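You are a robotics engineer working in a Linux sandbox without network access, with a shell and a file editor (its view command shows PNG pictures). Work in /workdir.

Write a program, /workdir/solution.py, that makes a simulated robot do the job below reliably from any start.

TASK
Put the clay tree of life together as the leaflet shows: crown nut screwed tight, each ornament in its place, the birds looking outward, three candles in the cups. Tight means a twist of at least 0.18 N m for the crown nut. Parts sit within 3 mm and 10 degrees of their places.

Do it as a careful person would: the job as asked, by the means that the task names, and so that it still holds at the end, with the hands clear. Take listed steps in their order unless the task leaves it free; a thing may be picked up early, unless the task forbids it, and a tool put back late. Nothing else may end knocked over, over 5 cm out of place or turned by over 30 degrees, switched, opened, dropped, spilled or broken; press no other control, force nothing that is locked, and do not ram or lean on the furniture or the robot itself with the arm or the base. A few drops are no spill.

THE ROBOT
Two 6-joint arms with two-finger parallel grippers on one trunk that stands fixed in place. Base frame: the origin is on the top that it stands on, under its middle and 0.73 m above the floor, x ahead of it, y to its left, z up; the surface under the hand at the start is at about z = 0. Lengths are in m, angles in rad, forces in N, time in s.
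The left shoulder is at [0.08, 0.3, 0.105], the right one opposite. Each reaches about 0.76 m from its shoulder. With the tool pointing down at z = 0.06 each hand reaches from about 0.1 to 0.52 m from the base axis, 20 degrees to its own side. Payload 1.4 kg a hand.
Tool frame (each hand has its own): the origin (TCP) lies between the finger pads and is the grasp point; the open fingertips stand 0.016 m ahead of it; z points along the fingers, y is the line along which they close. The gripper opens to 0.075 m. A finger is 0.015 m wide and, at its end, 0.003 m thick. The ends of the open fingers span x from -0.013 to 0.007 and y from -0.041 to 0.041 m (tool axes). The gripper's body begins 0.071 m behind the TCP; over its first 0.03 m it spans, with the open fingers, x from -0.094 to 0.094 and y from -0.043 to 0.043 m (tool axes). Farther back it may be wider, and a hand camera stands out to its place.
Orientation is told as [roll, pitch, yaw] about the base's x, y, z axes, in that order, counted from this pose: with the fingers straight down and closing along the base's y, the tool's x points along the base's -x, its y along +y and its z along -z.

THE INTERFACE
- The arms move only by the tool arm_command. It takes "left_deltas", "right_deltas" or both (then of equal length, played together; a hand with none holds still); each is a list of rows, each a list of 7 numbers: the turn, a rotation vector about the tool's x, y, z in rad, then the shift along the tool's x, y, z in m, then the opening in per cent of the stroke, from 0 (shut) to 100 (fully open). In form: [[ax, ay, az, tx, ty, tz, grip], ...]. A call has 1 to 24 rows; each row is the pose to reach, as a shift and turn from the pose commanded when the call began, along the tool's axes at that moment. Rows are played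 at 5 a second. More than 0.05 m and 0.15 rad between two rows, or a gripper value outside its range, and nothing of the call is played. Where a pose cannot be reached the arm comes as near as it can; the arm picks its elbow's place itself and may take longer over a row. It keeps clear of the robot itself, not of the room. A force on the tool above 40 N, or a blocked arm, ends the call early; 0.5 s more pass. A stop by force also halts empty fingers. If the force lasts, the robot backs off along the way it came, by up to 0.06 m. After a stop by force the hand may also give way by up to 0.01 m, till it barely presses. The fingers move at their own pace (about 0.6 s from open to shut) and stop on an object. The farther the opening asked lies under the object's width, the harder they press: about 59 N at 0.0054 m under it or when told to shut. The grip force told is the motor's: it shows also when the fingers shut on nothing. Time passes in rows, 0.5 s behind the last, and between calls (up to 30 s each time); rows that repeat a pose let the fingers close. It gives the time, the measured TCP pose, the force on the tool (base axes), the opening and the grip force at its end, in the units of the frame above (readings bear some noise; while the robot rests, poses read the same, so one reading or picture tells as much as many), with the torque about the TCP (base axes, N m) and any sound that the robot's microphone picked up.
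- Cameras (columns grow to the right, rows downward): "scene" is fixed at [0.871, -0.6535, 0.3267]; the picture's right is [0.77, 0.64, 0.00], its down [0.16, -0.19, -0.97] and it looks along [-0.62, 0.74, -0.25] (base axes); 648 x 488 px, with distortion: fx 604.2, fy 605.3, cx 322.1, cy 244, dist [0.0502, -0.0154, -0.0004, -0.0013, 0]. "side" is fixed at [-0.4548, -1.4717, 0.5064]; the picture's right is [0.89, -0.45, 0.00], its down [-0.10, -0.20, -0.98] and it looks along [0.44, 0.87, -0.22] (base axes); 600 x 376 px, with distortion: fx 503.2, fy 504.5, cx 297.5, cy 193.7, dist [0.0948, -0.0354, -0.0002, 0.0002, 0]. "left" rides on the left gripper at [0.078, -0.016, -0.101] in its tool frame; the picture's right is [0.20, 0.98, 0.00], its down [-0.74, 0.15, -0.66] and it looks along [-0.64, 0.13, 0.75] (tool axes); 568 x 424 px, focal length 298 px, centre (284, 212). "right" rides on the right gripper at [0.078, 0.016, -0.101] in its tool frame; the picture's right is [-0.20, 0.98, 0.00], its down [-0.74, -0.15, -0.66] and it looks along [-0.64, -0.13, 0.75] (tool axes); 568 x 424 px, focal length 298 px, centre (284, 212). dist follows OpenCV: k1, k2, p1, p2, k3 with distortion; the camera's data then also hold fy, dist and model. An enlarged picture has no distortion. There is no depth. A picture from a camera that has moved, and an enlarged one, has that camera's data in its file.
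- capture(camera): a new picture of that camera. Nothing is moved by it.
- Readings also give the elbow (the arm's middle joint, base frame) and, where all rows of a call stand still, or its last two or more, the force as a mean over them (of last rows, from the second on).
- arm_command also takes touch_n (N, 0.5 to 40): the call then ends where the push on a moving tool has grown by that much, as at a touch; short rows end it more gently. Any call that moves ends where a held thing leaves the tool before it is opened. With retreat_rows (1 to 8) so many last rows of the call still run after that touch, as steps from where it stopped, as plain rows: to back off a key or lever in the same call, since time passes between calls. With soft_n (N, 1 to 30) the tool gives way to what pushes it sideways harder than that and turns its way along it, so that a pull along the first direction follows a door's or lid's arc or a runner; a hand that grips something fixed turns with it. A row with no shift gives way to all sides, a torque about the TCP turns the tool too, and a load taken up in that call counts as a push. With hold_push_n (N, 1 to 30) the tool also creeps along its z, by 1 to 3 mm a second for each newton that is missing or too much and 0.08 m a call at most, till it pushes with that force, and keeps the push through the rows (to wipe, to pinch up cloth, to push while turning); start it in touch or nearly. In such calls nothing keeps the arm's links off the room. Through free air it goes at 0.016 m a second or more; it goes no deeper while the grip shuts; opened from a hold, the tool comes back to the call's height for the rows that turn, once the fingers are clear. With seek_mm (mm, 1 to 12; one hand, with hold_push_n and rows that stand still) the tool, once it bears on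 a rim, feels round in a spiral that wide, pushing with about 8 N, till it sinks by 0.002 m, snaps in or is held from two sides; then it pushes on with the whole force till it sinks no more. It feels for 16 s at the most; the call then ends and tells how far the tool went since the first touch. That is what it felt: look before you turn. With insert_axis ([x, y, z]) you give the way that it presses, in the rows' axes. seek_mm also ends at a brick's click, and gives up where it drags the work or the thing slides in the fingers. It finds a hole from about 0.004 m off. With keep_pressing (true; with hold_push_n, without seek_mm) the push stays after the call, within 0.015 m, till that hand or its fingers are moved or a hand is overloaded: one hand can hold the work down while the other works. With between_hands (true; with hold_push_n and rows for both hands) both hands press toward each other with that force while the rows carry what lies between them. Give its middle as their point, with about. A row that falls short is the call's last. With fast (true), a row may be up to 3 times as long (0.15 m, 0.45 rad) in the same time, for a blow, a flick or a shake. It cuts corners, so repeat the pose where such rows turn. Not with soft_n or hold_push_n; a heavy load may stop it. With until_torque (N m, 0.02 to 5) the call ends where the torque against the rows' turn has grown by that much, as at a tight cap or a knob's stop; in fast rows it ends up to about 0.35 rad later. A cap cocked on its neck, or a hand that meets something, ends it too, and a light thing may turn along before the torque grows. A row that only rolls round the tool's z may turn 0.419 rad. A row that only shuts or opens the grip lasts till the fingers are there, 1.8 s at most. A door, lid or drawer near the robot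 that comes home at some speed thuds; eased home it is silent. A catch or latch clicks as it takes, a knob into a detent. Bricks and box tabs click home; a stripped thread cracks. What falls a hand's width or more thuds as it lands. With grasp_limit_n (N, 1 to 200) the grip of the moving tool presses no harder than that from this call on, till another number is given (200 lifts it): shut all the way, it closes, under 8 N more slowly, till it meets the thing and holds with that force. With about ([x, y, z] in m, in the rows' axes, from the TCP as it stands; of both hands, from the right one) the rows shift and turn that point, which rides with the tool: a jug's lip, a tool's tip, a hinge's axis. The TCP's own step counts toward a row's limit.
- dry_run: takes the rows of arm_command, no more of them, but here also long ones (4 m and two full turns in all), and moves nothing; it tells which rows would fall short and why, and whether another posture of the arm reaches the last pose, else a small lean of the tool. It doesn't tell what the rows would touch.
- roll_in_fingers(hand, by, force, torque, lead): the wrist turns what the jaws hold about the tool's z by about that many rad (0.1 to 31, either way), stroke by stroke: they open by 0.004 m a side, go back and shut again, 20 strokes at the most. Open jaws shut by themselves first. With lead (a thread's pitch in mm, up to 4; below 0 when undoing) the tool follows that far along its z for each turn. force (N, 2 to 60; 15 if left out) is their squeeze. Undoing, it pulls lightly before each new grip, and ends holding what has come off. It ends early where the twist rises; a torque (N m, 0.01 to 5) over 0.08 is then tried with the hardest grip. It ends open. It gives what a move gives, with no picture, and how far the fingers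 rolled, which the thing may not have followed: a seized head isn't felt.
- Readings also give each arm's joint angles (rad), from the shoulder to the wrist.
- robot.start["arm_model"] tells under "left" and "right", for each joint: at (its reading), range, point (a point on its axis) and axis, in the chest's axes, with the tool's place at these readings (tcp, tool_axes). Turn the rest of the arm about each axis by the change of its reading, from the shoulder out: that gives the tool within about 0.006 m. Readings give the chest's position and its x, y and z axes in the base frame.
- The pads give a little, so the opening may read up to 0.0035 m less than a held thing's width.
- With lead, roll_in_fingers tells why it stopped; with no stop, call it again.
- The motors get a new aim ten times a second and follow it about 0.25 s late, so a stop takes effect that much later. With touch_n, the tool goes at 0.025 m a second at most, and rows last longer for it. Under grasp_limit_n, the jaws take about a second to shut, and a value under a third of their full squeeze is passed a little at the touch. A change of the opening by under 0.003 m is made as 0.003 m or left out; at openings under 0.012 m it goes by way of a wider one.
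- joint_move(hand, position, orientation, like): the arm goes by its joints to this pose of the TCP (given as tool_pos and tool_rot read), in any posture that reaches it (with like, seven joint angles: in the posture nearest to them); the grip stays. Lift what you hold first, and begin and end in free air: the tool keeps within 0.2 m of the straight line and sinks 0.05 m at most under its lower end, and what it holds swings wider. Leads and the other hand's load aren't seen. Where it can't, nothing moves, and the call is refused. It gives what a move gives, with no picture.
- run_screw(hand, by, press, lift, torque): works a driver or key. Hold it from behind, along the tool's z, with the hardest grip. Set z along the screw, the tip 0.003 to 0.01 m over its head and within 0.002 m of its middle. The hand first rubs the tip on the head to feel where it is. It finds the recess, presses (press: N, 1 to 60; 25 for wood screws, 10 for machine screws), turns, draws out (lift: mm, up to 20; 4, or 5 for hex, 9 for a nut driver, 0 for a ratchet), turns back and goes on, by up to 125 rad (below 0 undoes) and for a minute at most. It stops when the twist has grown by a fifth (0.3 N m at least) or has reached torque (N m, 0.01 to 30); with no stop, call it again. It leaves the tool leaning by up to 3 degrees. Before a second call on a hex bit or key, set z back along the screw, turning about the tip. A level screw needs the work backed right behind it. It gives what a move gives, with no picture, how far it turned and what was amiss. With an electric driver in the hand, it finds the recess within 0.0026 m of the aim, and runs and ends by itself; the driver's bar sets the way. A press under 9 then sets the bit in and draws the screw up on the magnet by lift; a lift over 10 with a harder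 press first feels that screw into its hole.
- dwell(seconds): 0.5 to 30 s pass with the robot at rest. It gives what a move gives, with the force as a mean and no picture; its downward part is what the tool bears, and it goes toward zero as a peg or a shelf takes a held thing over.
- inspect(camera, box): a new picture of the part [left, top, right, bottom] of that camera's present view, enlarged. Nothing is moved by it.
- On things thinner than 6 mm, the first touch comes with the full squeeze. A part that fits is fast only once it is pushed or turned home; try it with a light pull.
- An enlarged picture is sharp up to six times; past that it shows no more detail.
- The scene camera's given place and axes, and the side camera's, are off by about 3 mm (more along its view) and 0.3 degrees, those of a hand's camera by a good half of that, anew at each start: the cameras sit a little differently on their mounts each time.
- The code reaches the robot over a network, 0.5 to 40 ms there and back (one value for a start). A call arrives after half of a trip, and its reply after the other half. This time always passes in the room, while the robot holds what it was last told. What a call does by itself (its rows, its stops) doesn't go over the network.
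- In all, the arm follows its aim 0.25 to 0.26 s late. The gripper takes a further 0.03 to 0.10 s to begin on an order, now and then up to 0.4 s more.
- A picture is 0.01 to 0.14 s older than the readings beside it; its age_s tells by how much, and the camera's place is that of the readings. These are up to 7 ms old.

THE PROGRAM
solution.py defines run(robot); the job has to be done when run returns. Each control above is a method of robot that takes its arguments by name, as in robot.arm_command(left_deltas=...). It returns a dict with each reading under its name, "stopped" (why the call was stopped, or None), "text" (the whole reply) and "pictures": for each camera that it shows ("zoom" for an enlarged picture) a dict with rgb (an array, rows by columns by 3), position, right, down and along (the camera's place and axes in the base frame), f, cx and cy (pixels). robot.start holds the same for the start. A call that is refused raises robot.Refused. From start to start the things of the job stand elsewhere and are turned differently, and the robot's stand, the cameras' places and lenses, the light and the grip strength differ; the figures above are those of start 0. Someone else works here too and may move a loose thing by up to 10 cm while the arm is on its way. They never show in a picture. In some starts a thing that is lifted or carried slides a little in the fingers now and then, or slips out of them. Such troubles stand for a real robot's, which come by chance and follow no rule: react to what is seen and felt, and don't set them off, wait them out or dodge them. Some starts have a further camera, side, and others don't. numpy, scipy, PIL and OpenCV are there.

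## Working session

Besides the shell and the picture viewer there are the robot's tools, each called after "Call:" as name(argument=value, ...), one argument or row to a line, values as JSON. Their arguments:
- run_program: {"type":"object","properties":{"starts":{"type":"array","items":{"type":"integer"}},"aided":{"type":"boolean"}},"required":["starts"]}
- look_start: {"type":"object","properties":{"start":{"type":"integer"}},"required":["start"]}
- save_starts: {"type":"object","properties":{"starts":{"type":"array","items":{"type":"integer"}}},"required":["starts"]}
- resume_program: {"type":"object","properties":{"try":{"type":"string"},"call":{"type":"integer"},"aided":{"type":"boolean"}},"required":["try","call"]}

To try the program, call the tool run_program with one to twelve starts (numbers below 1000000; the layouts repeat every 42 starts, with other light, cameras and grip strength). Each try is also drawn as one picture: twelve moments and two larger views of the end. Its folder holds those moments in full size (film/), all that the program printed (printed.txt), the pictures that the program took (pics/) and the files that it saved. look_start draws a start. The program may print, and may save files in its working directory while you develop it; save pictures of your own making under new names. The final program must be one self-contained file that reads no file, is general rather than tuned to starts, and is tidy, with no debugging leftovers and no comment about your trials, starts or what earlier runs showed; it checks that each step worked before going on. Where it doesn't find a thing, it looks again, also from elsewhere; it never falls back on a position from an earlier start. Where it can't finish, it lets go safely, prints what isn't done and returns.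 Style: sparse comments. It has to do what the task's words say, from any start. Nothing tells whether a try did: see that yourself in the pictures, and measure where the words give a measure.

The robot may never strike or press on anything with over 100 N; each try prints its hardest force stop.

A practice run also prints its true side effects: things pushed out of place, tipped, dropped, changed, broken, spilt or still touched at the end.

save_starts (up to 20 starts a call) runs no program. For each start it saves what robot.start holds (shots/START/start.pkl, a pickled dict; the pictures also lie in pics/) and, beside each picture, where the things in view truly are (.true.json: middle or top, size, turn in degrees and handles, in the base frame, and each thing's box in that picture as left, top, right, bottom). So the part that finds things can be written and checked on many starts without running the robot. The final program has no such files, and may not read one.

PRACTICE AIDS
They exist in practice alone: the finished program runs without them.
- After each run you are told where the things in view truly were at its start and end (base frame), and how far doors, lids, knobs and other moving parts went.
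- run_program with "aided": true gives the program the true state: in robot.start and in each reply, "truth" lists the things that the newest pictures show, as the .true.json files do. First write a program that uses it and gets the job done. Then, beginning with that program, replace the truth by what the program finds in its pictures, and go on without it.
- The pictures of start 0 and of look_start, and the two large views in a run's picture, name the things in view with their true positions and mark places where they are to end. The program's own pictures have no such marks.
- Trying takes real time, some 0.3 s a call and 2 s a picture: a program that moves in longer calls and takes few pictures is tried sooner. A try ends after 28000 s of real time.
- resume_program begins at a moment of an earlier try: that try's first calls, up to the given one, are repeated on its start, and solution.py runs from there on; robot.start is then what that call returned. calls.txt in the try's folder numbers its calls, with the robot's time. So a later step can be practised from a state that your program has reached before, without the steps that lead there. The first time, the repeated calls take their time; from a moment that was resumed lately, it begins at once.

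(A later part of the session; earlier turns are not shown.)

```bash
cd /workdir; cat src/h_hands.py
```

```text
# ---------------------------------------------------------------- taking, placing and turning

PITCH = 0.001
STEP = 5 * DEG


class Place:
    """Where a part is to sit, on the table or in its host's frame, and how deep it goes in or on.
    Above and below are its neighbours on the trunk; way is how a part was last brought to it."""

    def __init__(self, name, kind, seat, on=None, depth=0.0):
        self.name, self.kind, self.seat, self.on, self.depth = name, kind, seat, on, depth
        self.rise = max(depth + 0.02, 0.025)
        self.part = self.above = self.below = self.way = None

    @property
    def marks(self):
        """The parts by which it is found in a picture, the best first."""
        return [p.part for p in (self.on, self.below) if p and p.part]

    @property
    def pose(self):
        return self.seat if self.on is None else (self.on.part or self.on).pose @ self.seat

    @property
    def askew(self):
        return 0.0 if self.kind.round else wrap(heading(self.part.pose) - heading(self.pose))

    def ways(self):
        """The poses in which the part may be brought, and what each costs. A bird can be turned once it sits."""
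        if self.on is None or len(self.kind.copies) > 1:
            return self.pose @ self.kind.copies, 0.0
        yaws = np.radians(np.arange(-180, 180, 15))
        return self.pose @ pose(spin(2, yaws)), 0.6 * (yaws != 0) + 0.1 * np.abs(yaws)


class Hands(Table):
    """The single acts of the job. Each checks its outcome and raises Trouble if that is amiss."""
    failures = 0

    def costs(self, arm, holds, poses, rise, things, wanted=None):
        return stations(arm, holds, poses, rise, things + self.neighbour(arm, [self.other(arm).home]), wanted)

    def rise_for(self, thing):
        """How far a thing has to be lifted to come free."""
        rises = np.array([0.025, 0.04, 0.06, 0.085, 0.115])
        return rises[np.argmax(distances(self.standing(thing), thing.balls + rises[:, None, None] * EZ, 0.0) > 0.006)]

    def bear(self, arm, goal, height, pace=0.3, tolerance=None, **options):
        """Moves the load straight to this height over a pose; returns by how much it stays above that."""
        T = shifted(arm.load.kind.like(goal, arm.load.pose), height * EZ) @ inv(arm.held)
        self.follow_up(arm, arm.line(T, pace, arm.held[:3, 3], **options))
        if tolerance:
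            self.follow_up(arm, arm.settle(T, tolerance, arm.held[:3, 3]))
        return arm.load.pose[2, 3] - goal[2, 3] - height

    def locate(self, views, thing, reaches):
        """Corrects the pose of a thing that is at rest; returns how far it was off."""
        fit, before = self.fit(views, thing, information([0.03, 0.03, 0.1], [0.008, 0.008, 0.0025]), reaches), thing.centre
        if fit.score < 0.3:
            if thing.host is None:
                self.forget(thing)
            raise Trouble(f"the {thing.kind.name} is not where it was")
        self.move(thing, fit.pose)
        return norm(thing.centre - before)

    def let_go(self, arm, opening):
        arm.load = None
        arm.jaws(opening)
        arm.line(arm.tool @ pose(None, -BACK * EZ))

    @contextmanager
    def hand_at(self, arm, thing, grasp, width):
        """Brings the open fingers round a thing and yields the tool's pose; unless they take it, they then back off."""
        planned, fingers = thing.pose, hand_balls(arm.hand, width + SLACK)

        def goal(back=0.0):
            x = gap(planned @ grasp, thing.kind.like(thing.pose, planned) @ grasp)
            T = nudged(planned @ grasp, np.r_[x[:2].clip(-0.04, 0.04), x[2:]])
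            low = (apply(T, fingers[:, :3])[:, 2] - fingers[:, 3]).min()
            return shifted(T, max(0.002 - low, 0) * EZ) @ pose(None, -back * EZ)

        self.park(self.other(arm))
        if not self.visit(arm, arm.solve(goal(BACK))[0], width + SLACK):
            raise NoWay(f"no free way to the {thing.kind.name}")
        views = [self.look(arm, thing.points, 0.015)]
        off = self.locate(views, thing, WIDE)
        q, room = arm.solve(goal())
        if off > 0.012 or room < -0.03 or distances(self.standing(thing), *arm.balls(q[None], width + SLACK))[0] < -0.003:
            raise Trouble(f"the {thing.kind.name} has moved")
        self.follow_up(arm, arm.settle(goal(BACK), 0.003))
        try:
            for back, guard in ((0.02, {}), (0.0, {"touch_n": 20})):
                self.follow_up(arm, arm.line(goal(back), **guard))
                views[-1].slack = 0.0015
                views = [views[-1], self.look(arm, thing.points, 0.008)]
                self.locate(views, thing, NARROW)
                self.follow_up(arm, arm.settle(goal(back), 0.0015, tries=2, **guard))
            yield goal()
        finally:
            if not arm.load:
                self.let_go(arm, width + SLACK)
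                if thing.host is None:
                    self.move(thing, thing.kind.settled(thing.pose))

    @staticmethod
    def pinch(arm, width, squeeze):
        arm.jaws(0, squeeze)
        if not max(width - 0.006, 0.001) < arm.opening < width + 0.006:
            raise Trouble("the fingers did not close as they should")

    def take(self, arm, thing, grasp, width):
        rise = self.rise_for(thing)
        with self.hand_at(arm, thing, grasp, width) as goal:
            self.pinch(arm, width, thing.kind.squeeze)
            arm.load, arm.held = thing, inv(goal) @ thing.pose
            arm.held[[0, 2], 3] = (inv(arm.tool) @ thing.pose)[[0, 2], 3]
        self.follow_up(arm, True)
        self.bear(arm, thing.pose, rise, 0.5)
        self.look_at_load(arm)

    def fit_load(self, arm, views, reaches):
        """Finds how the load sits in the fingers, also if it has slid; returns how far its lower end was off."""
        thing, tool = arm.load, arm.tool
        belief = information([0.05, 0.12, 0.05], [0.003, 0.002, 0.003], tool[:3, :3], thing.centre - tool[:3, 3])
        fit, before = self.fit(views, thing, belief, reaches), thing.pose[:3, 3]
        down = tool[:3, :3] @ unit(tool[2, :3] * [-1, 0, -1])
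        for enough, tilts, slides in ((0.75, [0], (-7, 7, 14, 21)), (0.4, (-0.25, 0.25), (-7, 0, 7, 14, 21))):
            if fit.score < enough:
                starts = [nudged(thing.pose, np.r_[a * tool[:3, 1], s * MM * down], tool[:3, 3]) for a in tilts for s in slides]
                slid = max((self.fit(views, thing, belief, WIDE[1:], start) for start in starts), key=lambda f: f.score)
                fit = slid if slid.score > fit.score + 0.12 else fit
        if fit.score < 0.25:
            raise Trouble(f"the {thing.kind.name} does not show in the fingers")
        self.move(thing, fit.pose)
        arm.held = inv(tool) @ thing.pose
        return norm(thing.pose[:3, 3] - before)

    def look_at_load(self, arm):
        self.fit_load(arm, [self.look(arm, arm.load.points, 0.01)], WIDE[1:])

    def holding_costs(self, arm, poses, rise):
        return self.costs(arm, [Hold(inv(arm.held), arm.opening, 0)], poses, rise, self.obstacles(arm.load))[0]

    def bring(self, arm, place):
        """Carries the load to over a place; returns its pose there in the place's frame."""
        ways, extra = place.ways()
        cost = self.holding_costs(arm, ways, place.rise) + extra
        if np.isinf(cost.min()):
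            raise NoWay(f"the {place.kind.name} is not held so that it can be put down there")
        way = ways[np.argmin(cost)]
        self.travel(arm, arm.solve(shifted(way, place.rise * EZ) @ inv(arm.held))[0])
        return inv(place.pose) @ way

    def set_down(self, arm, place):
        """Puts the load on the table. One that may topple or roll has to be found anew."""
        thing = arm.load
        goal = place.pose @ self.bring(arm, place)
        try:
            self.look_at_load(arm)
        except Trouble:
            print(f"the {thing.kind.name} is set down by feel")
        else:
            self.bear(arm, goal, 0.007, tolerance=0.002)
        goal = thing.kind.like(goal, thing.pose)
        arm.line(shifted(goal, -0.003 * EZ) @ inv(arm.held), 0.2, free=False, rest=2, touch_n=15)
        self.move(thing, goal)
        self.let_go(arm, arm.opening + SLACK)
        if thing.kind.pinned or goal[2, 2] < 0.99:
            return self.forget(thing)
        self.locate([self.look(arm, thing.points, 0.02)], thing, WIDE)
        self.move(thing, thing.kind.settled(thing.pose))

    # ------------------------------------------------------------ on the tree

    def post(self, arm, point, postures, without):
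        """Sends the other arm to where it sees a point from the side; returns the arms that watch."""
        eye, own = self.other(arm), point - (arm.forward(postures[0]) @ arm.lens)[:3, 3]
        for far, steep in ((0.45, (8, 40)), (0.65, (5, 70))):
            Q, rays = self.viewpoints(eye, point, 0.17, far, [without], steep, postures, 6000)
            if len(Q):
                across = np.abs(np.cross(unit(rays * [1, 1, 0]), unit(own * [1, 1, 0]))[:, 2])
                cost = 3 * np.linalg.norm((eye.forward(Q) @ eye.lens)[:, :3, 3] - point, axis=1) - 2 * rays[:, 2]
                cost += 0.3 * np.linalg.norm((Q - eye.q) * JOINT_EFFORT, axis=1) - 4 * np.minimum(across, 0.9)
                if any(self.visit(eye, q, may_clear=False) for q in Q[np.argsort(cost)[:3]]):
                    return [arm, eye]
        self.park(eye, False)
        return [arm]

    def follow_host(self, views, host):
        """Takes note if the tree has shifted or the host has turned on the trunk."""
        fit = self.fit(views, host, information([0.002, 0.002, 0.06], [0.004, 0.004, 0.001]), WIDE)
        change = gap(host.pose, host.kind.like(fit.pose, host.pose))
        if fit.score > 0.4 and norm(change[3:5]) + host.kind.radius * abs(change[2]) > 0.0025:
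            self.move(self.foot, shifted(self.foot.pose, change[3:] * [1, 1, 0]))
            self.move(host, swivelled(host.pose, change[2]))

    def anchored(self, views, marks):
        """Those views that show one of the marks, each with its camera shifted so that it shows where it is known."""
        found = []
        for view in map(copy.copy, views):
            view.slack = 5e-5
            for mark in marks:
                fit = self.fit([view], mark, information([0.005, 0.005, 0.01], 0.002), NARROW)
                if fit.score > 0.3:
                    view.pose = mark.pose @ inv(mark.kind.like(fit.pose, mark.pose)) @ view.pose
                    found.append(view)
                    break
        return found

    def sight(self, arms, place, thing, whole):
        """Pictures of a part at its place: close up, or with all of its host, which is then followed."""
        host, mouth = place.on.part, apply(place.pose, place.depth * EZ)
        near = thing.points[np.linalg.norm((thing.points - mouth)[:, :2], axis=1) < 0.07]
        points = np.vstack([thing.points, host.points] if whole else [near, mouth + 0.02 * (CORNERS - EZ / 2)])
        views = [self.look(arm, points, 0.01) for arm in arms]
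        if whole:
            for view in views:
                view.slack = 0.001
            self.follow_host(views, host)
        return views

    def watch(self, arms, place, whole=False):
        """Measures the first arm's load against its place's host; returns how far it was off."""
        views = self.anchored(self.sight(arms, place, arms[0].load, whole), place.marks)
        if not views:
            raise Trouble(f"the {place.on.name} is not where it was")
        return self.fit_load(arms[0], views, WIDE[1:] if whole else NARROW)

    def insert(self, arm, place):
        """Sets the load in or on its place under the eyes of both hands."""
        thing = arm.load
        way = place.way = self.bring(arm, place)
        seated, backed = arm.solve(place.pose @ way @ inv(arm.held) @ pose(np.array([np.eye(3)] * 2), [0 * EZ, -BACK * EZ]))[0]
        arms = self.post(arm, apply(place.pose, (place.depth + 0.002) * EZ), [arm.q, (arm.q + seated) / 2, seated, backed], thing)
        self.watch(arms, place, True)
        for attempt in range(4):
            aside = pose(None, np.r_[self.rng.normal(size=2), 0] * 0.0006 * (attempt > 1)) @ way
            for _ in range(4):
                self.bear(arm, place.pose @ aside, place.depth + 0.0035)
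                if self.watch(arms, place) < 0.0015:
                    break
            self.bear(arm, place.pose @ aside, place.depth + 0.002, tolerance=0.0008)
            if self.descend(arms, place, aside):
                break
            self.bear(arm, thing.pose, place.pose[2, 3] + place.depth + 0.005 - thing.pose[2, 3])
        else:
            raise Trouble(f"the {place.name} does not go in")
        self.let_go(arm, arm.opening + SLACK)
        thing.host, place.part = place.on.part, thing
        self.move(thing, place.pose if len(thing.kind.copies) > 1 else place.pose @ way)
        self.verify(arms, place)

    def descend(self, arms, place, way):
        """Goes down by stages, so that a part that meets a rim presses but lightly; tells whether it got home."""
        for sunk in (0.005, 0.017, 0.1):
            height = max(place.depth - sunk, -0.001)
            allowed = 0.003 if height >= 0 else 0.006
            short = self.bear(arms[0], place.pose @ way, height, 0.25 if sunk < 0.1 else 0.4, free=False)
            if sunk == 0.005 or short > allowed:
                self.watch(arms, place)
                if arms[0].load.pose[2, 3] - place.pose[2, 3] - height > allowed:
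                    return False
            if height < 0:
                return True

    def sits(self, views, place):
        """Whether the pictures show the part on its seat; its turn is taken from them."""
        thing, kind = place.part, place.kind
        self.move(thing, pose(spin(2, heading(thing.pose)), place.pose[:3, 3]))
        views = self.anchored(views, place.marks) or views
        fit = self.fit(views, thing, information([0.06, 0.06, 0.15], [0.0015, 0.0015, 0.004]), NARROW)
        good = fit.score > 0.4 and norm(apply(fit.pose, kind.centre) - thing.centre) < 0.003 and fit.pose[2, 2] > np.cos(8 * DEG)
        if good:
            self.move(thing, pose(spin(2, heading(fit.pose)), place.pose[:3, 3]))
        return good, fit

    def verify(self, arms, place):
        if not self.sits(self.sight(arms, place, place.part, True), place)[0]:
            raise Trouble(f"the {place.name} is not seen on its seat")

    def best_stroke(self, thing, starts, turns, sink=0.0):
        """The arm, grasp, width and turn by which a seated part can be turned farthest toward one of the turns.
        The hand may begin at any of the starts, which are counted in steps round the part."""
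        kind, best = thing.kind, (-np.inf,)
        yaws, things = pose(spin(2, STEP * np.arange(72))), self.obstacles(thing) + [t for t in self.things if t.host is thing]
        for arm, wanted in itertools.product(self.arms, turns):
            cost = self.costs(arm, kind.holds, shifted(thing.pose, -sink * EZ) @ yaws, sink, things) + self.unease(kind.holds)[:, None]
            steps = int(np.sign(wanted)) * np.arange(min(np.ceil(abs(wanted) / STEP), 33) + 1, dtype=int)
            worst = np.maximum.accumulate(cost[:, (np.array(starts)[:, None] + steps) % 72], 2)
            done = np.minimum(np.abs(steps) * STEP, abs(wanted))
            merit = np.where(steps != 0, 2 * (done - abs(wanted)) + (done == abs(wanted)) - worst, -np.inf)
            g, start, k = np.unravel_index(np.argmax(merit), merit.shape)
            grasp, width, _ = kind.holds[g]
            best = max(best, (merit.max(), arm, yaws[starts[start]] @ grasp, width, np.sign(wanted) * done[k]), key=lambda b: b[0])
        if len(best) == 1:
            raise NoWay(f"the {kind.name} cannot be turned")
        return best[1:]

    def whim(self, count):
        """Chance costs that lead to other choices after a failure."""
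        return self.rng.uniform(0, 0.25 * min(self.failures, 6), count)

    def unease(self, holds):
        return [hold.awkward for hold in holds] + self.whim(len(holds))

    def swivel(self, arm, start, axis, a, b, pace=1.0, **options):
        """Turns the hand from one angle off its start to another, about the upright axis through a point."""
        poses = np.array([swivelled(start, x, axis) for x in np.linspace(a, b, int(abs(b - a) / 0.05) + 2)])
        self.follow_up(arm, arm.follow(np.clip(arm.solve(poses)[0], JOINT_LOW, JOINT_HIGH), pace, **options))

    def face(self, place):
        """Turns a seated part about its axis toward the heading that it should have."""
        thing, wanted = place.part, -place.askew
        other_way = [wanted - 2 * np.pi * np.sign(wanted)] * bool(abs(wanted) > 1)
        arm, grasp, width, by = self.best_stroke(thing, [0], [wanted] + other_way)
        with self.hand_at(arm, thing, grasp, width) as start:
            by -= wrap(wanted + place.askew)
            self.pinch(arm, width, 15)
            self.swivel(arm, start, thing.pose[:3, 3], 0, by, 0.7, free=False, rest=2)
            self.move(thing, swivelled(thing.pose, gap(start, arm.tool)[2]))
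        self.verify([arm], place)

    def follow_crown(self, arms, place):
        """Pictures of the nut, anchored on the part under it. The tree creeps as the nut is turned, and is followed."""
        bough, views = place.below.part, self.sight(arms, place.below, place.part, False)
        for view in views[1:]:
            view.slack = 0.001
        fit = self.fit(views, bough, information([0.005, 0.005, 0.1], [0.003, 0.003, 0.001]), WIDE)
        if fit.score < 0.3:
            raise Trouble(f"the {place.below.name} is not where it was")
        change = gap(bough.pose, fit.pose)
        self.move(self.foot, shifted(swivelled(self.foot.pose, change[2]), change[3:] * [1, 1, 0]))
        return self.anchored(views, [bough])

    def thread_left(self, arms, place):
        """Measures how far the nut stands above the part under it."""
        nut, home = place.part, place.below.pose[2, 3] + place.below.kind.shape[0].points[:, 2].max()
        fit = self.fit(self.follow_crown(arms, place), nut, information(0.03, [0.001, 0.001, 0.003]), NARROW)
        if fit.score < 0.3:
            raise Trouble("the nut is not seen on its thread")
        left = np.clip(fit.pose[2, 3] - home, 0, 0.007)
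        place.seat = shifted(place.seat, (home + left - place.pose[2, 3]) * EZ)
        self.move(nut, shifted(nut.pose, (home + left - nut.pose[2, 3]) * EZ))
        return left

    def nut_dots(self, arm, place):
        """The ten red dots round the nut as a wave in the frame of the part under it: its phase is ten times their turn."""
        for view in self.follow_crown([arm], place):
            frame = pose(place.below.part.pose[:3, :3], [*place.below.part.pose[:2, 3], place.pose[2, 3]])
            eye = apply(inv(frame), view.pose[:3, 3])
            a, z = np.meshgrid(np.arctan2(eye[1], eye[0]) + np.arange(-36, 36) * DEG, [0.025, 0.026, 0.027])
            rgb = view.sample(view.project(apply(frame, np.stack([0.015 * np.cos(a), 0.015 * np.sin(a), z], -1))))
            return np.mean((1 - rgb[..., 1] / (rgb[..., 0] + 1)) * np.exp(10j * a))
        return 0j

    def tighten(self, place):
        """Runs the nut down in long strokes with a light grip, and the last of the way in short steps."""
        nut, left = place.part, 0.007
        arm, grasp, width, by = self.best_stroke(nut, range(72), [-33 * STEP], 0.008)
        with self.hand_at(arm, nut, grasp, width) as start:
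            drop, axis = -by / (2 * np.pi) * PITCH, nut.pose[:3, 3]
            sweep = arm.solve(np.array([swivelled(start, a, axis) for a in np.linspace(0, by, 9)]))[0]
            arms = self.post(arm, nut.centre - 0.012 * EZ, sweep, nut)
            for count in range(int(9 * PITCH / drop)):
                seen = self.thread_left(arms, place)
                if count * drop > 2.5 * PITCH and seen > 5.3 * PITCH:
                    nut.host = place.part = None
                    break
                left = min(seen, left - drop / 2)
                start, axis = shifted(start, nut.pose[:3, 3] - axis), nut.pose[:3, 3]
                self.follow_up(arm, arm.settle(start, 0.0012, tries=1))
                if left > drop + 0.65 * PITCH:
                    self.pinch(arm, width, 8)
                    self.swivel(arm, shifted(start, -0.003 * EZ), axis, 0, by, free=False)
                elif self.firm_up(arm, place, start, width, by):
                    return
                arm.jaws(width + SLACK)
                self.swivel(arm, start, axis, by, 0)
        raise Trouble("the nut does not get tight")

    def firm_up(self, arm, place, start, width, by):
        """One stroke in short steps with the hardest grip, bearing down so that the foot holds on the table.
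        Tells whether the nut has come to a stand on its thread, so that the fingers slip or the tree turns along."""
        axis, angles = place.part.pose[:3, 3], np.linspace(0, by, int(-by / (12 * DEG)) + 2)
        self.pinch(arm, width, 200)
        dots, twist, stands = self.nut_dots(arm, place), 0.0, 0
        try:
            for a, b in zip(angles, angles[1:]):
                self.swivel(arm, shifted(start, -0.006 * EZ), axis, a, b, 0.6, free=False)
                torque = arm.reply[arm.hand + "_wrist_torque"][2]
                before, dots, twist = dots, self.nut_dots(arm, place), max(twist, torque)
                clear = min(abs(before), abs(dots)) > 0.03
                stands += abs(np.angle(dots / before)) / 10 < 0.4 * (a - b) if clear else torque > 0.3
                if stands >= (2 if twist > 0.28 else 4):
                    return True
            return False
        finally:
            arm.line(arm.tool, free=False)
```

```bash
cd /workdir; cat src/i_job.py
```

```text
# ---------------------------------------------------------------- the job

Leg = namedtuple("Leg", "cost arm thing grasp width end")


def leaflet_steps(kinds):
    """The leaflet's steps (mm). The foot's -y is its front and its -x the left."""
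    def step(name, kind, host, at, depth, yaw=0.0):
        steps.append(Place(name, kinds[kind], pose(spin(2, yaw), np.array(at) * MM), host, depth * MM))
        return steps[-1]

    steps = []
    base = step("foot", "foot", None, (0, 0, 0), 0)
    sides = (("left", -1), ("right", 1))
    for kind, row, y in (("pomegranate", "front", -41), ("cactus", "back", 41)):
        for side, s in sides:
            step(f"{row} {side} {kind}", kind, base, (36 * s, y, 21.6), 15.3)
    long = step("long bough", "long bough", base, (0, 0, 50.5), 98.5)
    for kind, (side, s) in zip(("pink flower", "orange flower"), sides):
        step(kind, kind, long, (90 * s, 0, 18.5), 15.3)
    middle = step("bead", "bead", base, (0, 0, 76.3), 72.7)
    short = step("short bough", "short bough", base, (0, 0, 112.2), 36.8)
    crown = step("crown nut", "crown nut", base, (0, 0, 144), 5)
    for low, high in ((long, middle), (middle, short), (short, crown)):
        low.above, high.below = high, low
    for kind, (side, s) in zip(("teal bird", "yellow bird"), sides):
        step(kind, kind, short, (52 * s, 0, 26.5), 15, np.pi * (s < 0))
    step("top candle", "candle", crown, (0, 0, 18), 16)
    for side, s in sides:
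        step(f"{side} candle", "candle", long, (135 * s, 0, 38), 16)
    return steps


class Job(Hands):
    """Chooses the acts, and takes stock after a trouble."""

    def __init__(self, robot):
        super().__init__(robot)
        self.steps = leaflet_steps(self.kinds)
        self.named = {place.name: place for place in self.steps}
        self.kit = [place.kind for place in self.steps]
        self.surveyed = self.stand_chosen = self.tight = self.reviewed = False
        self.turns = Counter()

    def loose(self):
        return [t for t in self.things if t.host is None and t is not self.foot]

    def ghosts(self, before=None):
        """The parts that are still to come, up to a place."""
        return [Thing(p.kind, p.pose) for p in itertools.takewhile(lambda p: p is not before, self.steps) if not p.part]

    def swept(self):
        """Where the long bough may get to when the tree turns along with the nut."""
        place = self.named["long bough"]
        return [Thing(place.kind, swivelled(place.pose, -a * DEG)) for a in (15, 30, 45) if not self.tight]

    def free_spots(self, thing, count):
        """Random poses on the table, away from everything and from the tree to come, and how unwelcome each is."""
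        kind, rng = thing.kind, self.rng
        lays, laid = map(np.array, zip(*kind.lays, (kind.resting(thing.pose[:3, :3]), 6.5)))
        pick = rng.integers(len(lays), size=20 * count)
        at = rng.uniform([0.13, -0.5, 0], [0.48, 0.5, 0], (len(pick), 3))
        spots = pose(spin(2, rng.uniform(0, 2 * np.pi, len(pick))), at) @ lays[pick]
        ghosts = [g for g in self.ghosts() + self.swept() if thing is not self.foot]
        X = apply(spots, kind.balls[::3])
        free = (distances(self.standing(thing) + ghosts, X, 0.0) > 0.032) & (self.unseen.kind.beyond(X).max(1) < -0.02)
        free = np.flatnonzero(free)[:count]
        crowd = 0.04 - distances([t for t in self.loose() if t is not thing], at[free, None], 0.05)
        return spots[free], laid[pick[free]] + 15 * crowd

    def route(self, thing, place, direct, batches, without=()):
        """The first leg of the cheapest way to a place: straight there, or to a spot from where it goes on better."""
        kind, things = thing.kind, self.obstacles(thing, *without)
        ways, extra = place.ways()
        later = things + self.ghosts(place)
        holds = kind.holds + (kind.spare_holds(thing.pose) if batches and thing.pose[2, 2] < 0.9 else [])
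        unease = self.unease(holds)
        taking = np.array([self.costs(arm, holds, thing.pose @ kind.copies, self.rise_for(thing), things) for arm in self.arms])
        take = taking.min(2) + unease + self.whim((2, 1))
        put = np.array([(self.costs(arm, holds, ways, place.rise, later) + extra).min(1) for arm in self.arms])
        put[:, len(kind.holds):] = np.inf
        wanted = np.isfinite(np.minimum(take, put))
        totals, ends = [take + put + (0 if direct else np.inf)], [place]
        for _ in range(batches * bool(np.isfinite(take.min()))):
            spots, laid = self.free_spots(thing, 40)
            poses = (spots[:, None] @ kind.copies).reshape(-1, 4, 4)
            there = np.array([self.costs(arm, holds, poses, 0.025, later, w) for arm, w in zip(self.arms, wanted)])
            there = there.reshape(*take.shape, len(spots), len(kind.copies)).min(3)
            onward = (there + (put + unease)[..., None]).min((0, 1))
            onward = np.minimum(onward, 9 + 2 * there.min(1).clip(0, 2).sum(0))
            totals += list(np.moveaxis(take[..., None] + there + onward + laid + 1.0, 2, 0))
            ends += [Place("free spot", kind, spot) for spot in spots]
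            if np.min(totals) < 6.5:
                break
        k, a, g = np.unravel_index(np.argmin(totals), np.shape(totals))
        return Leg(totals[k][a, g], self.arms[a], thing, kind.copies[np.argmin(taking[a, g])] @ holds[g].grasp, holds[g].width, ends[k])

    def carry(self, leg):
        self.take(leg.arm, leg.thing, leg.grasp, leg.width)
        if leg.end.on is None:
            self.set_down(leg.arm, leg.end)
            return self.seek(0.06)
        for tries_left in (2, 1, 0):
            try:
                return self.insert(leg.arm, leg.end)
            except Trouble as trouble:
                if not (leg.arm.load and tries_left) or isinstance(trouble, NoWay):
                    raise
            self.withdraw(leg.arm)
            self.find_foot()
            self.look_at_load(leg.arm)

    def shut_in(self, thing, ghost):
        """Whether a part to come would touch a loose thing or keep the hands from it."""
        def access(things):
            return min(self.costs(arm, thing.kind.holds, thing.pose @ thing.kind.copies, 0.025, things).min() for arm in self.arms)

        if norm(thing.centre - ghost.centre) > thing.kind.radius + ghost.kind.radius + 0.1:
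            return False
        if distances([ghost], thing.balls[None], 0.0)[0] < 0.006 + 0.12 * ghost.kind.radius:
            return True
        rest = self.fixed() + [t for t in self.things if t.host or t is self.foot and t.kind is not ghost.kind]
        cost = access(rest + [ghost])
        return cost > 2.5 and cost > access(rest) + 1

    def move_aside(self, things):
        """Moves the first of the things that can be moved; tells whether there was one."""
        for thing in things:
            leg = self.route(thing, next(p for p in self.steps[::-1] if p.kind is thing.kind), False, 3)
            if np.isfinite(leg.cost):
                self.carry(leg)
                return True
        return False

    def fill(self, place):
        """Makes one move toward filling a place."""
        if not any(t.kind is place.kind for t in self.things if t.host is None):
            self.seek(0.45)
        parts, ghost = [t for t in self.things if t.kind is place.kind and t.host is None], Thing(place.kind, place.pose)
        others = [t for t in self.loose() if t not in parts]
        if not parts:
            raise Trouble(f"no {place.kind.name} is to be found")
        if self.move_aside(t for t in others if self.shut_in(t, ghost)):
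            return
        if any(distances([ghost], t.balls[None], 0.0)[0] < 0.002 for t in others):
            raise NoWay("a thing that cannot be moved is in the way")
        for batches, enough in ((0, 4.5), (4, np.inf)):
            leg = min((self.route(t, place, True, batches) for t in parts), key=lambda leg: leg.cost)
            if leg.cost < enough:
                return self.carry(leg)
        near = sorted(others, key=lambda t: min(norm(t.centre - u.centre) for u in parts + [ghost]) - t.kind.radius)[:4]
        for without in [[t] for t in near] + [near]:
            if any(np.isfinite(self.route(t, place, True, 2, without).cost) for t in parts) and self.move_aside(without):
                return
        for thing in parts:
            self.forget(thing)
        raise NoWay(f"the {place.kind.name} cannot be reached")

    def choose_stand(self):
        """Where the foot is to stand: facing the robot, handy for both arms, with little to be cleared away."""
        grid = np.mgrid[0.18:0.42:0.012, -0.18:0.181:0.012, -120:-59:15].reshape(3, -1).T
        facing = pose(spin(2, -np.pi / 2))
        stands = np.concatenate([[self.foot.kind.like(self.foot.pose, facing)], pose(spin(2, grid[:, 2] * DEG), grid * [1, 1, 0])])
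        x, y, moved = stands[:, 0, 3], stands[:, 1, 3], np.arange(len(stands)) > 0
        cost = ((x - 0.29) / 0.11) ** 4 + (y / 0.13) ** 2 + ((heading(stands) + np.pi / 2) / 0.7) ** 2 + moved + self.whim(len(x))
        base, boughs = apply(stands, np.zeros((1, 3)) + 0.01 * EZ), apply(stands, np.outer(np.linspace(-0.14, 0.14, 9), EX) + 0.075 * EZ)
        rim = base + np.c_[disc(0, 0, 0.074, 24), np.zeros(24)]
        cost += 50 * moved * (distances(self.fixed(), rim, 0.0) < 0.012) + 50 * (distances(self.fixed(), boughs, 0.025) < 0.015)
        cost += 40 * (0.04 - distances([t for t in self.fixed() if "rack" not in t.kind.name], boughs, 0.11)).clip(0.0)
        for thing in self.loose():
            upright = thing.kind.pinned and thing.pose[2, 2] > 0.9
            local = apply(inv(stands), thing.balls[::4])
            in_way = moved & (np.linalg.norm(local[..., :2], axis=-1).min(1) < 0.095)
            for yaw, name in ((0, "long bough"), (-30, "crown nut")):
                if self.kit.index(thing.kind) > self.steps.index(self.named[name]):
                    in_way |= (np.abs(local @ spin(2, yaw * DEG))[..., :2] < [0.18, 0.045]).all(2).any(1)
            cost += (0.8 + 1.2 * upright) * in_way
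        self.steps[0].seat, self.stand_chosen = stands[np.argmin(cost)], True

    def stand_foot(self, place):
        if not self.stand_chosen:
            self.choose_stand()
        off = gap(self.foot.kind.like(self.foot.pose, place.pose), place.pose)
        if norm(off[3:]) > 0.015 or abs(off[2]) > 0.15:
            return self.fill(place)
        self.move(self.foot, levelled(self.foot.kind.like(self.foot.pose, place.pose), self.foot.kind.centre / 4))
        if norm(self.foot.pose[:3, 3] - self.arms[0].sightings[-1][3][:3, 3]) > 0.04:
            self.learn_both(3)
        place.part = self.foot

    def screw(self, place):
        if not self.move_aside(t for t in self.loose() if any(self.shut_in(t, ghost) for ghost in self.swept())):
            self.tighten(place)
            self.tight = True

    def straighten(self, place):
        self.turns[place] += 1
        self.face(place)

    def check(self, place, trusted=True):
        """Looks at a placed part from up to three sides. One that is not on its seat counts as loose or lost."""
        thing, tried = place.part, []
        for arm in sorted(self.arms * 2, key=lambda arm: self.rng.random())[:3]:
            self.park(self.other(arm))
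            Q, rays = self.viewpoints(arm, thing.centre, 0.18, 0.45, [thing], (10, 55))
            cost = 0.3 * np.linalg.norm((Q - arm.q) * JOINT_EFFORT, axis=1) + sum(3 * rays @ ray for ray, _ in tried)
            if len(Q) and self.visit(arm, Q[np.argmin(cost)]):
                good, fit = self.sits(self.sight([arm], place, thing, True), place)
                if good:
                    return
                tried.append((rays[np.argmin(cost)], fit))
        if tried or not trusted:
            thing.host, plain = None, [fit for _, fit in tried if fit.score > 0.55]
            if plain:
                self.move(thing, max(plain, key=lambda fit: fit.score).pose)
            else:
                self.forget(thing)
            for p in self.steps:
                if p.part and p.part.carried_by(thing):
                    p.part = None

    def review(self, _):
        """Looks the finished tree over with both hands, and more closely at what stays in doubt."""
        doubtful, middle = self.steps[1:], self.foot.centre + 0.03 * EZ
        for arm in self.arms:
            self.park(self.other(arm))
            Q, rays = self.viewpoints(arm, middle, 0.3, 0.45, self.things, (25, 55))
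            cost = 0.3 * np.linalg.norm((Q - arm.q) * JOINT_EFFORT, axis=1) + 2 * np.abs(rays @ self.foot.pose[:3, 0])
            if len(Q) and self.visit(arm, Q[np.argmin(cost)]):
                view = self.look(arm, np.vstack([p.part.points for p in self.steps]), 0.01)
                doubtful = [p for p in doubtful if not self.sits([view], p)[0]]
        for place in doubtful:
            if place.part:
                self.check(place)
        self.reviewed = self.next_task()[0] == self.review

    # ------------------------------------------------------------ after a trouble

    def withdraw(self, arm):
        """Takes an arm home, with its load if it has one, and sets its command anew."""
        if arm.load and distances(self.standing(arm.load), arm.load.balls[None], 0.0)[0] < 0.004:
            self.bear(arm, arm.load.pose, self.rise_for(arm.load))
        self.travel(arm, arm.home)
        arm.jump(arm.home)
        self.follow_up(arm, True)

    def lay_aside(self, arm):
        spots, laid = self.free_spots(arm.load, 300)
        poses = (spots[:, None] @ arm.load.kind.copies).reshape(-1, 4, 4)
        cost = self.holding_costs(arm, poses, 0.025).reshape(len(spots), -1).min(1) + laid
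        self.set_down(arm, Place("free spot", arm.load.kind, spots[np.argmin(cost)]))

    def seek(self, spread):
        """Looks for what is lost: first in the places where it may have dropped in, then on the table."""
        if not self.missing():
            return
        near = self.lost_at
        for place in self.steps[1:]:
            if place.way is not None and not place.part and place.on.part and place.kind in self.missing():
                place.part = Thing(place.kind, place.pose @ place.way)
                place.part.host = place.on.part
                self.things.append(place.part)
                self.check(place, False)
        self.shades = self.ghosts() if self.steps[0].part else []
        try:
            with self.wary(0.085):
                self.search(near, spread)
        finally:
            self.shades = []
        self.fence_in()

    def recover(self, place):
        """Frees the hands, then finds again the foot, the part last worked on and whatever is lost."""
        with self.wary(0.085):
            for arm in sorted(self.arms, key=lambda arm: arm.load is not None):
                self.withdraw(arm)
        self.find_foot()
        for arm in self.arms:
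            if arm.load:
                self.lay_aside(arm)
        if place.on and place.part:
            self.check(place)
        if self.surveyed:
            self.seek(0.12)
        self.stand_chosen = False

    # ------------------------------------------------------------ the course of the work

    def begin(self, _):
        for arm in self.arms:
            arm.jump(arm.home)
        self.survey()
        self.surveyed = True

    def next_task(self):
        if not self.surveyed:
            return self.begin, self.steps[0]
        for place in self.steps:
            if not place.part:
                return (self.fill if place.on else self.stand_foot), place
            if place is self.named["crown nut"] and not self.tight:
                return self.screw, place
            free_to_turn = self.turns[place] < 8 if place.above is None else self.turns[place] < 2 and not place.above.part
            if place.on and free_to_turn and abs(place.askew) > 4.5 * DEG:
                return self.straighten, place
        return self.review, self.steps[0]

    def work(self):
        """Works through the steps, trying other ways after a trouble, till all is done or it has been tried enough."""
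        acts, troubles, shaken = Counter(), Counter(), None
        while not self.reviewed and sum(troubles.values()) < 50:
            task, place = (self.recover, shaken) if shaken else self.next_task()
            acts[place] += 1
            if acts[place] > 40 or troubles[place] > 12:
                break
            self.failures = troubles[place]
            try:
                task(place)
                shaken = None
            except (Trouble, self.robot.Refused) as trouble:
                print(f"{place.name}: {trouble}")
                troubles[place] += 1
                shaken = place

    def finish(self):
        """Lets go of what is still held, takes the hands away and tells what is not done."""
        for arm in self.arms:
            with suppress(Trouble, self.robot.Refused):
                if arm.load:
                    self.lay_aside(arm)
            with suppress(Trouble, self.robot.Refused):
                self.park(arm)
        left = [p.name for p in self.steps if not p.part or p.on and abs(p.askew) > 10 * DEG]
        left += ["tightening the crown nut"] * (not self.tight)
        print("Not done: " + ", ".join(left) if left else "The tree of life is put together.")


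def run(robot):
    job = Job(robot)
    try:
        job.work()
    finally:
        job.finish()
```

```bash
cd /workdir; for s in 13 14 7; do echo "== $s"; grep -n "^[A-Z]\|carry\|!!" tmp/b_e/$s.log | tail -40 | cut -c1-200; done; cat tools/batch.sh
```

```text
== 13
1:BEGIN foot [call 2 t 0 real 3]
89:STAND_FOOT foot [call 109 t 137 real 34]
91:FILL foot [call 109 t 137 real 34]
92:  carry foot [ 350.2 -341.6   74.5] tilt 0 right cost 2.12 w 9.000000000000002 in part 60 on table 60 -> foot [288. 168.  -0.] [call 109 t 137 real 35]
103:STAND_FOOT foot [call 126 t 158 real 36]
119:FILL front left pomegranate [call 147 t 206 real 39]
120:  carry pomegranate [174.9 -75.   22. ] tilt 0 left cost 1.29 w 28.0 in part 0 on table 0 -> front left pomegranate [247.9 204.1  21.6] [call 147 t 206 real 39]
148:FILL front right pomegranate [call 172 t 230 real 41]
149:  carry pomegranate [131.5 -21.5  22. ] tilt 0 left cost 1.02 w 28.0 in part 10 on table 10 -> front right pomegranate [247.7 132.1  21.6] [call 172 t 230 real 42]
177:FILL back left cactus [call 200 t 261 real 44]
178:  carry cactus [119.1 107.7  27.1] tilt 0 left cost 0.87 w 24.5 in part 0 on table 0 -> back left cactus [329.9 203.8  21.6] [call 200 t 261 real 44]
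206:FILL back right cactus [call 227 t 291 real 47]
207:  carry cactus [ 92.4 -93.3  27.1] tilt 0 left cost 1.06 w 24.5 in part 0 on table 0 -> back right cactus [329.7 131.8  21.6] [call 227 t 291 real 48]
235:FILL long bough [call 254 t 319 real 51]
236:  carry long bough [459.4  12.2  31.4] tilt 0 right cost 1.96 w 7.0 in part 40 on table 40 -> long bough [288.8 167.9  50.5] [call 254 t 319 real 51]
247:  !! TROUBLE Trouble the foot is not where it was ['fill', 'carry', 'insert', 'watch'] [call 266 t 332 real 52]
262:  !! TROUBLE Trouble the foot is not where it was ['fill', 'carry', 'insert', 'watch'] [call 281 t 355 real 56]
276:  !! TROUBLE Trouble the foot is not where it was ['fill', 'carry', 'insert', 'watch'] [call 294 t 374 real 59]
277:RECOVER long bough [call 294 t 374 real 59]
288:FILL long bough [call 310 t 396 real 62]
289:  carry long bough [ 353.8 -309.9   31.4] tilt 0 right cost 1.75 w 7.0 in part 40 on table 40 -> long bough [286.4 193.4  50.5] [call 310 t 396 real 63]
303:  !! TROUBLE Trouble the foot is not where it was ['fill', 'carry', 'insert', 'watch'] [call 324 t 411 real 64]
317:  !! TROUBLE Trouble the foot is not where it was ['fill', 'carry', 'insert', 'watch'] [call 337 t 431 real 67]
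331:  !! TROUBLE Trouble the foot is not where it was ['fill', 'carry', 'insert', 'watch'] [call 350 t 451 real 71]
332:RECOVER long bough [call 350 t 451 real 71]
342:FILL long bough [call 365 t 473 real 74]
343:  carry long bough [ 338.8 -312.1   31.4] tilt 0 right cost 2.31 w 7.0 in part 40 on table 40 -> long bough [286.4 193.4  50.5] [call 365 t 473 real 74]
357:  !! TROUBLE Trouble the foot is not where it was ['fill', 'carry', 'insert', 'watch'] [call 379 t 489 real 76]
371:  !! TROUBLE Trouble the foot is not where it was ['fill', 'carry', 'insert', 'watch'] [call 392 t 509 real 79]
385:ABORT the foot is not where it was
386:  !! TROUBLE Trouble the foot is not where it was ['fill', 'carry', 'insert', 'watch'] [call 405 t 530 real 82]
== 14
208:FILL back left cactus [call 486 t 705 real 101]
209:  carry cactus [291.6 507.4  27.1] tilt 0 left cost 1.8 w 24.5 in part 0 on table 0 -> back left cactus [345.8  90.4  21.6] [call 486 t 705 real 101]
211:  !! TROUBLE Trouble the cactus is not where it was ['carry', 'take', '__enter__', 'hand_at', 'locate'] [call 489 t 711 real 101]
212:RECOVER back left cactus [call 489 t 711 real 101]
225:FILL back left cactus [call 597 t 885 real 114]
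226:  carry cactus [227.  437.1  27.1] tilt 0 left cost 1.44 w 24.5 in part 0 on table 0 -> back left cactus [345.8  90.4  21.6] [call 597 t 885 real 114]
228:  !! TROUBLE Trouble the cactus is not where it was ['carry', 'take', '__enter__', 'hand_at', 'locate'] [call 600 t 893 real 114]
229:RECOVER back left cactus [call 600 t 893 real 114]
248:FILL back left cactus [call 720 t 1076 real 133]
249:  carry cactus [245.7 419.4  27.1] tilt 0 left cost 2.31 w 24.5 in part 10 on table 10 -> back left cactus [394.9  77.   21.6] [call 720 t 1076 real 133]
251:  !! TROUBLE Trouble the cactus is not where it was ['carry', 'take', '__enter__', 'hand_at', 'locate'] [call 722 t 1081 real 133]
252:RECOVER back left cactus [call 722 t 1081 real 133]
271:FILL back left cactus [call 835 t 1238 real 151]
272:  carry cactus [269.8 484.5  27.1] tilt 0 left cost 2.17 w 24.5 in part 0 on table 0 -> back left cactus [394.9  77.   21.6] [call 835 t 1238 real 151]
300:FILL back right cactus [call 861 t 1264 real 153]
301:  carry cactus [482.3 -30.8  27.1] tilt 0 right cost 1.58 w 24.5 in part 40 on table 40 -> back right cactus [376.7   7.3  21.6] [call 861 t 1264 real 153]
330:FILL long bough [call 887 t 1290 real 157]
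331:  carry long bough [484.4 202.7  31.4] tilt 0 left cost 4.12 w 7.0 in part 50 on table 50 -> long bough [346.1  52.5  50.5] [call 887 t 1290 real 157]
360:FILL pink flower [call 914 t 1320 real 161]
361:  carry pink flower [411.9 243.7  16. ] tilt 93 left cost 6.37 w 29.500000000000004 in part 90 on table 3 -> free spot [163.1  -2.6   1.6] [call 914 t 1320 real 167]
363:  !! TROUBLE Trouble the pink flower is not where it was ['carry', 'take', '__enter__', 'hand_at', 'locate'] [call 917 t 1329 real 168]
364:RECOVER pink flower [call 917 t 1329 real 168]
375:FILL pink flower [call 936 t 1351 real 173]
376:  carry pink flower [414.  270.5  16. ] tilt 93 left cost 6.43 w 12.0 in part 100 on table 30 -> free spot [ 216.8 -270.     1.6] [call 936 t 1351 real 177]
378:  !! TROUBLE Trouble the pink flower has moved ['fill', 'carry', 'take', '__enter__', 'hand_at'] [call 938 t 1353 real 177]
379:RECOVER pink flower [call 938 t 1353 real 177]
383:FILL pink flower [call 945 t 1367 real 180]
384:  carry pink flower [404.7 284.4  16.4] tilt 96 left cost 6.58 w 24.0 in part 96 on table 0 -> free spot [ 227.8 -291.4    1.6] [call 945 t 1367 real 190]
386:  !! TROUBLE Trouble the pink flower is not where it was ['carry', 'take', '__enter__', 'hand_at', 'locate'] [call 947 t 1369 real 190]
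387:RECOVER pink flower [call 947 t 1369 real 190]
396:FILL pink flower [call 962 t 1390 real 194]
397:  carry pink flower [435.8 236.2  16. ] tilt 93 left cost 6.91 w 22.0 in part 93 on table 0 -> free spot [ 197.6 -244.2    1.6] [call 962 t 1390 real 202]
412:FILL pink flower [call 984 t 1412 real 204]
413:  carry pink flower [ 212.5 -244.4   10.7] tilt 59 right cost 1.9 w 29.500000000000004 in part 40 on table 19 -> pink flower [369.1 139.6  69. ] [call 984 t 1412 real 204]
441:FILL orange flower [call 1010 t 1441 real 206]
442:  carry orange flower [340.5 437.5  17.7] tilt 0 left cost 1.23 w 29.500000000000004 in part 20 on table 20 -> orange flower [323.2 -34.5  69. ] [call 1010 t 1441 real 206]
470:FILL bead [call 1036 t 1469 real 209]
471:  carry bead [ 436.  -325.3   18. ] tilt 0 right cost 1.45 w 34.0 in part 30 on table 30 -> bead [346.1  52.5  76.3] [call 1036 t 1469 real 209]
473:ABORT the bead has moved
474:  !! TROUBLE Trouble the bead has moved ['fill', 'carry', 'take', '__enter__', 'hand_at'] [call 1039 t 1477 real 209]
== 7
89:FILL front left pomegranate [call 176 t 207 real 49]
90:  carry pomegranate [145.4  93.2  13.1] tilt 68 left cost 1.62 w 28.0 in part 60 on table 8 -> front left pomegranate [284.3 -40.9  21.6] [call 176 t 207 real 49]
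92:  !! TROUBLE Trouble the pomegranate is not where it was ['carry', 'take', '__enter__', 'hand_at', 'locate'] [call 179 t 216 real 49]
93:RECOVER front left pomegranate [call 179 t 216 real 49]
102:FILL front left pomegranate [call 194 t 239 real 51]
103:  carry pomegranate [521.6 271.   22. ] tilt 0 left cost 2.05 w 28.0 in part 40 on table 40 -> front left pomegranate [284.3 -40.9  21.6] [call 194 t 239 real 52]
131:FILL front right pomegranate [call 220 t 265 real 54]
132:  carry pomegranate [126.  127.1  13.1] tilt 68 left cost 2.77 w 28.0 in part 60 on table 16 -> front right pomegranate [ 297.  -111.7   21.6] [call 220 t 265 real 54]
160:FILL back left cactus [call 247 t 296 real 56]
161:  carry cactus [167.8 -55.6  27.1] tilt 0 right cost 0.9 w 24.5 in part 10 on table 10 -> back left cactus [365.  -26.4  21.6] [call 247 t 296 real 57]
189:FILL back right cactus [call 273 t 322 real 60]
190:  carry cactus [196.6 247.5  27.1] tilt 0 right cost 1.66 w 24.5 in part 50 on table 50 -> back right cactus [377.7 -97.3  21.6] [call 273 t 322 real 60]
218:FILL long bough [call 299 t 349 real 63]
219:  carry candle [ 360.5 -201.8   34. ] tilt 0 right cost 2.72 w 18.000000000000004 in part 20 on table 20 -> free spot [139.6 121.5   0. ] [call 299 t 349 real 68]
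230:FILL long bough [call 316 t 370 real 70]
231:  carry long bough [454.1 246.9  31.4] tilt 0 left cost 1.95 w 7.0 in part 30 on table 30 -> long bough [331.  -69.1  50.5] [call 316 t 370 real 71]
260:  !! TROUBLE Trouble the long bough is not seen on its seat ['fill', 'carry', 'insert', 'verify'] [call 343 t 399 real 74]
261:RECOVER long bough [call 343 t 399 real 74]
289:FILL long bough [call 468 t 631 real 95]
303:  !! TROUBLE Trouble no long bough is to be found ['<module>', 'run', 'work', 'fill'] [call 576 t 822 real 111]
304:RECOVER long bough [call 576 t 822 real 111]
321:FILL long bough [call 686 t 1024 real 130]
343:  !! TROUBLE Trouble no long bough is to be found ['<module>', 'run', 'work', 'fill'] [call 800 t 1238 real 151]
344:RECOVER long bough [call 800 t 1238 real 151]
376:FILL long bough [call 925 t 1464 real 173]
410:  !! TROUBLE Trouble no long bough is to be found ['<module>', 'run', 'work', 'fill'] [call 1038 t 1643 real 195]
411:RECOVER long bough [call 1038 t 1643 real 195]
456:FILL long bough [call 1160 t 1817 real 219]
494:  !! TROUBLE Trouble no long bough is to be found ['<module>', 'run', 'work', 'fill'] [call 1281 t 2006 real 239]
495:RECOVER long bough [call 1281 t 2006 real 239]
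544:FILL long bough [call 1410 t 2208 real 264]
561:  !! TROUBLE NoWay no free way for the arm ['search', 'next_view', 'visit', 'travel', 'travel'] [call 1467 t 2307 real 285]
573:  !! TROUBLE Trouble no long bough is to be found ['<module>', 'run', 'work', 'fill'] [call 1525 t 2398 real 297]
574:RECOVER long bough [call 1525 t 2398 real 297]
613:FILL long bough [call 1656 t 2628 real 323]
647:  !! TROUBLE Trouble no long bough is to be found ['<module>', 'run', 'work', 'fill'] [call 1780 t 2852 real 348]
648:RECOVER long bough [call 1780 t 2852 real 348]
694:FILL long bough [call 1914 t 3069 real 381]
734:ABORT no long bough is to be found
735:  !! TROUBLE Trouble no long bough is to be found ['<module>', 'run', 'work', 'fill'] [call 2038 t 3261 real 407]
#!/bin/bash
# batch.sh tag "starts" [seed slip shove]
cd /workdir; tag=$1; cp solution.py tmp/sol_$tag.py; sed -i 's/DRAW = True/DRAW = False/' tmp/sol_$tag.py; mkdir -p tmp/b_$tag
for s in $2; do SRC=/workdir/tmp/sol_$tag.py timeout 900 nice python tools/offline.py $s $3 $4 $5 > tmp/b_$tag/$s.txt 2>&1; cp tmp/off$s/log.txt tmp/b_$tag/$s.log; done
touch tmp/b_$tag/done
```

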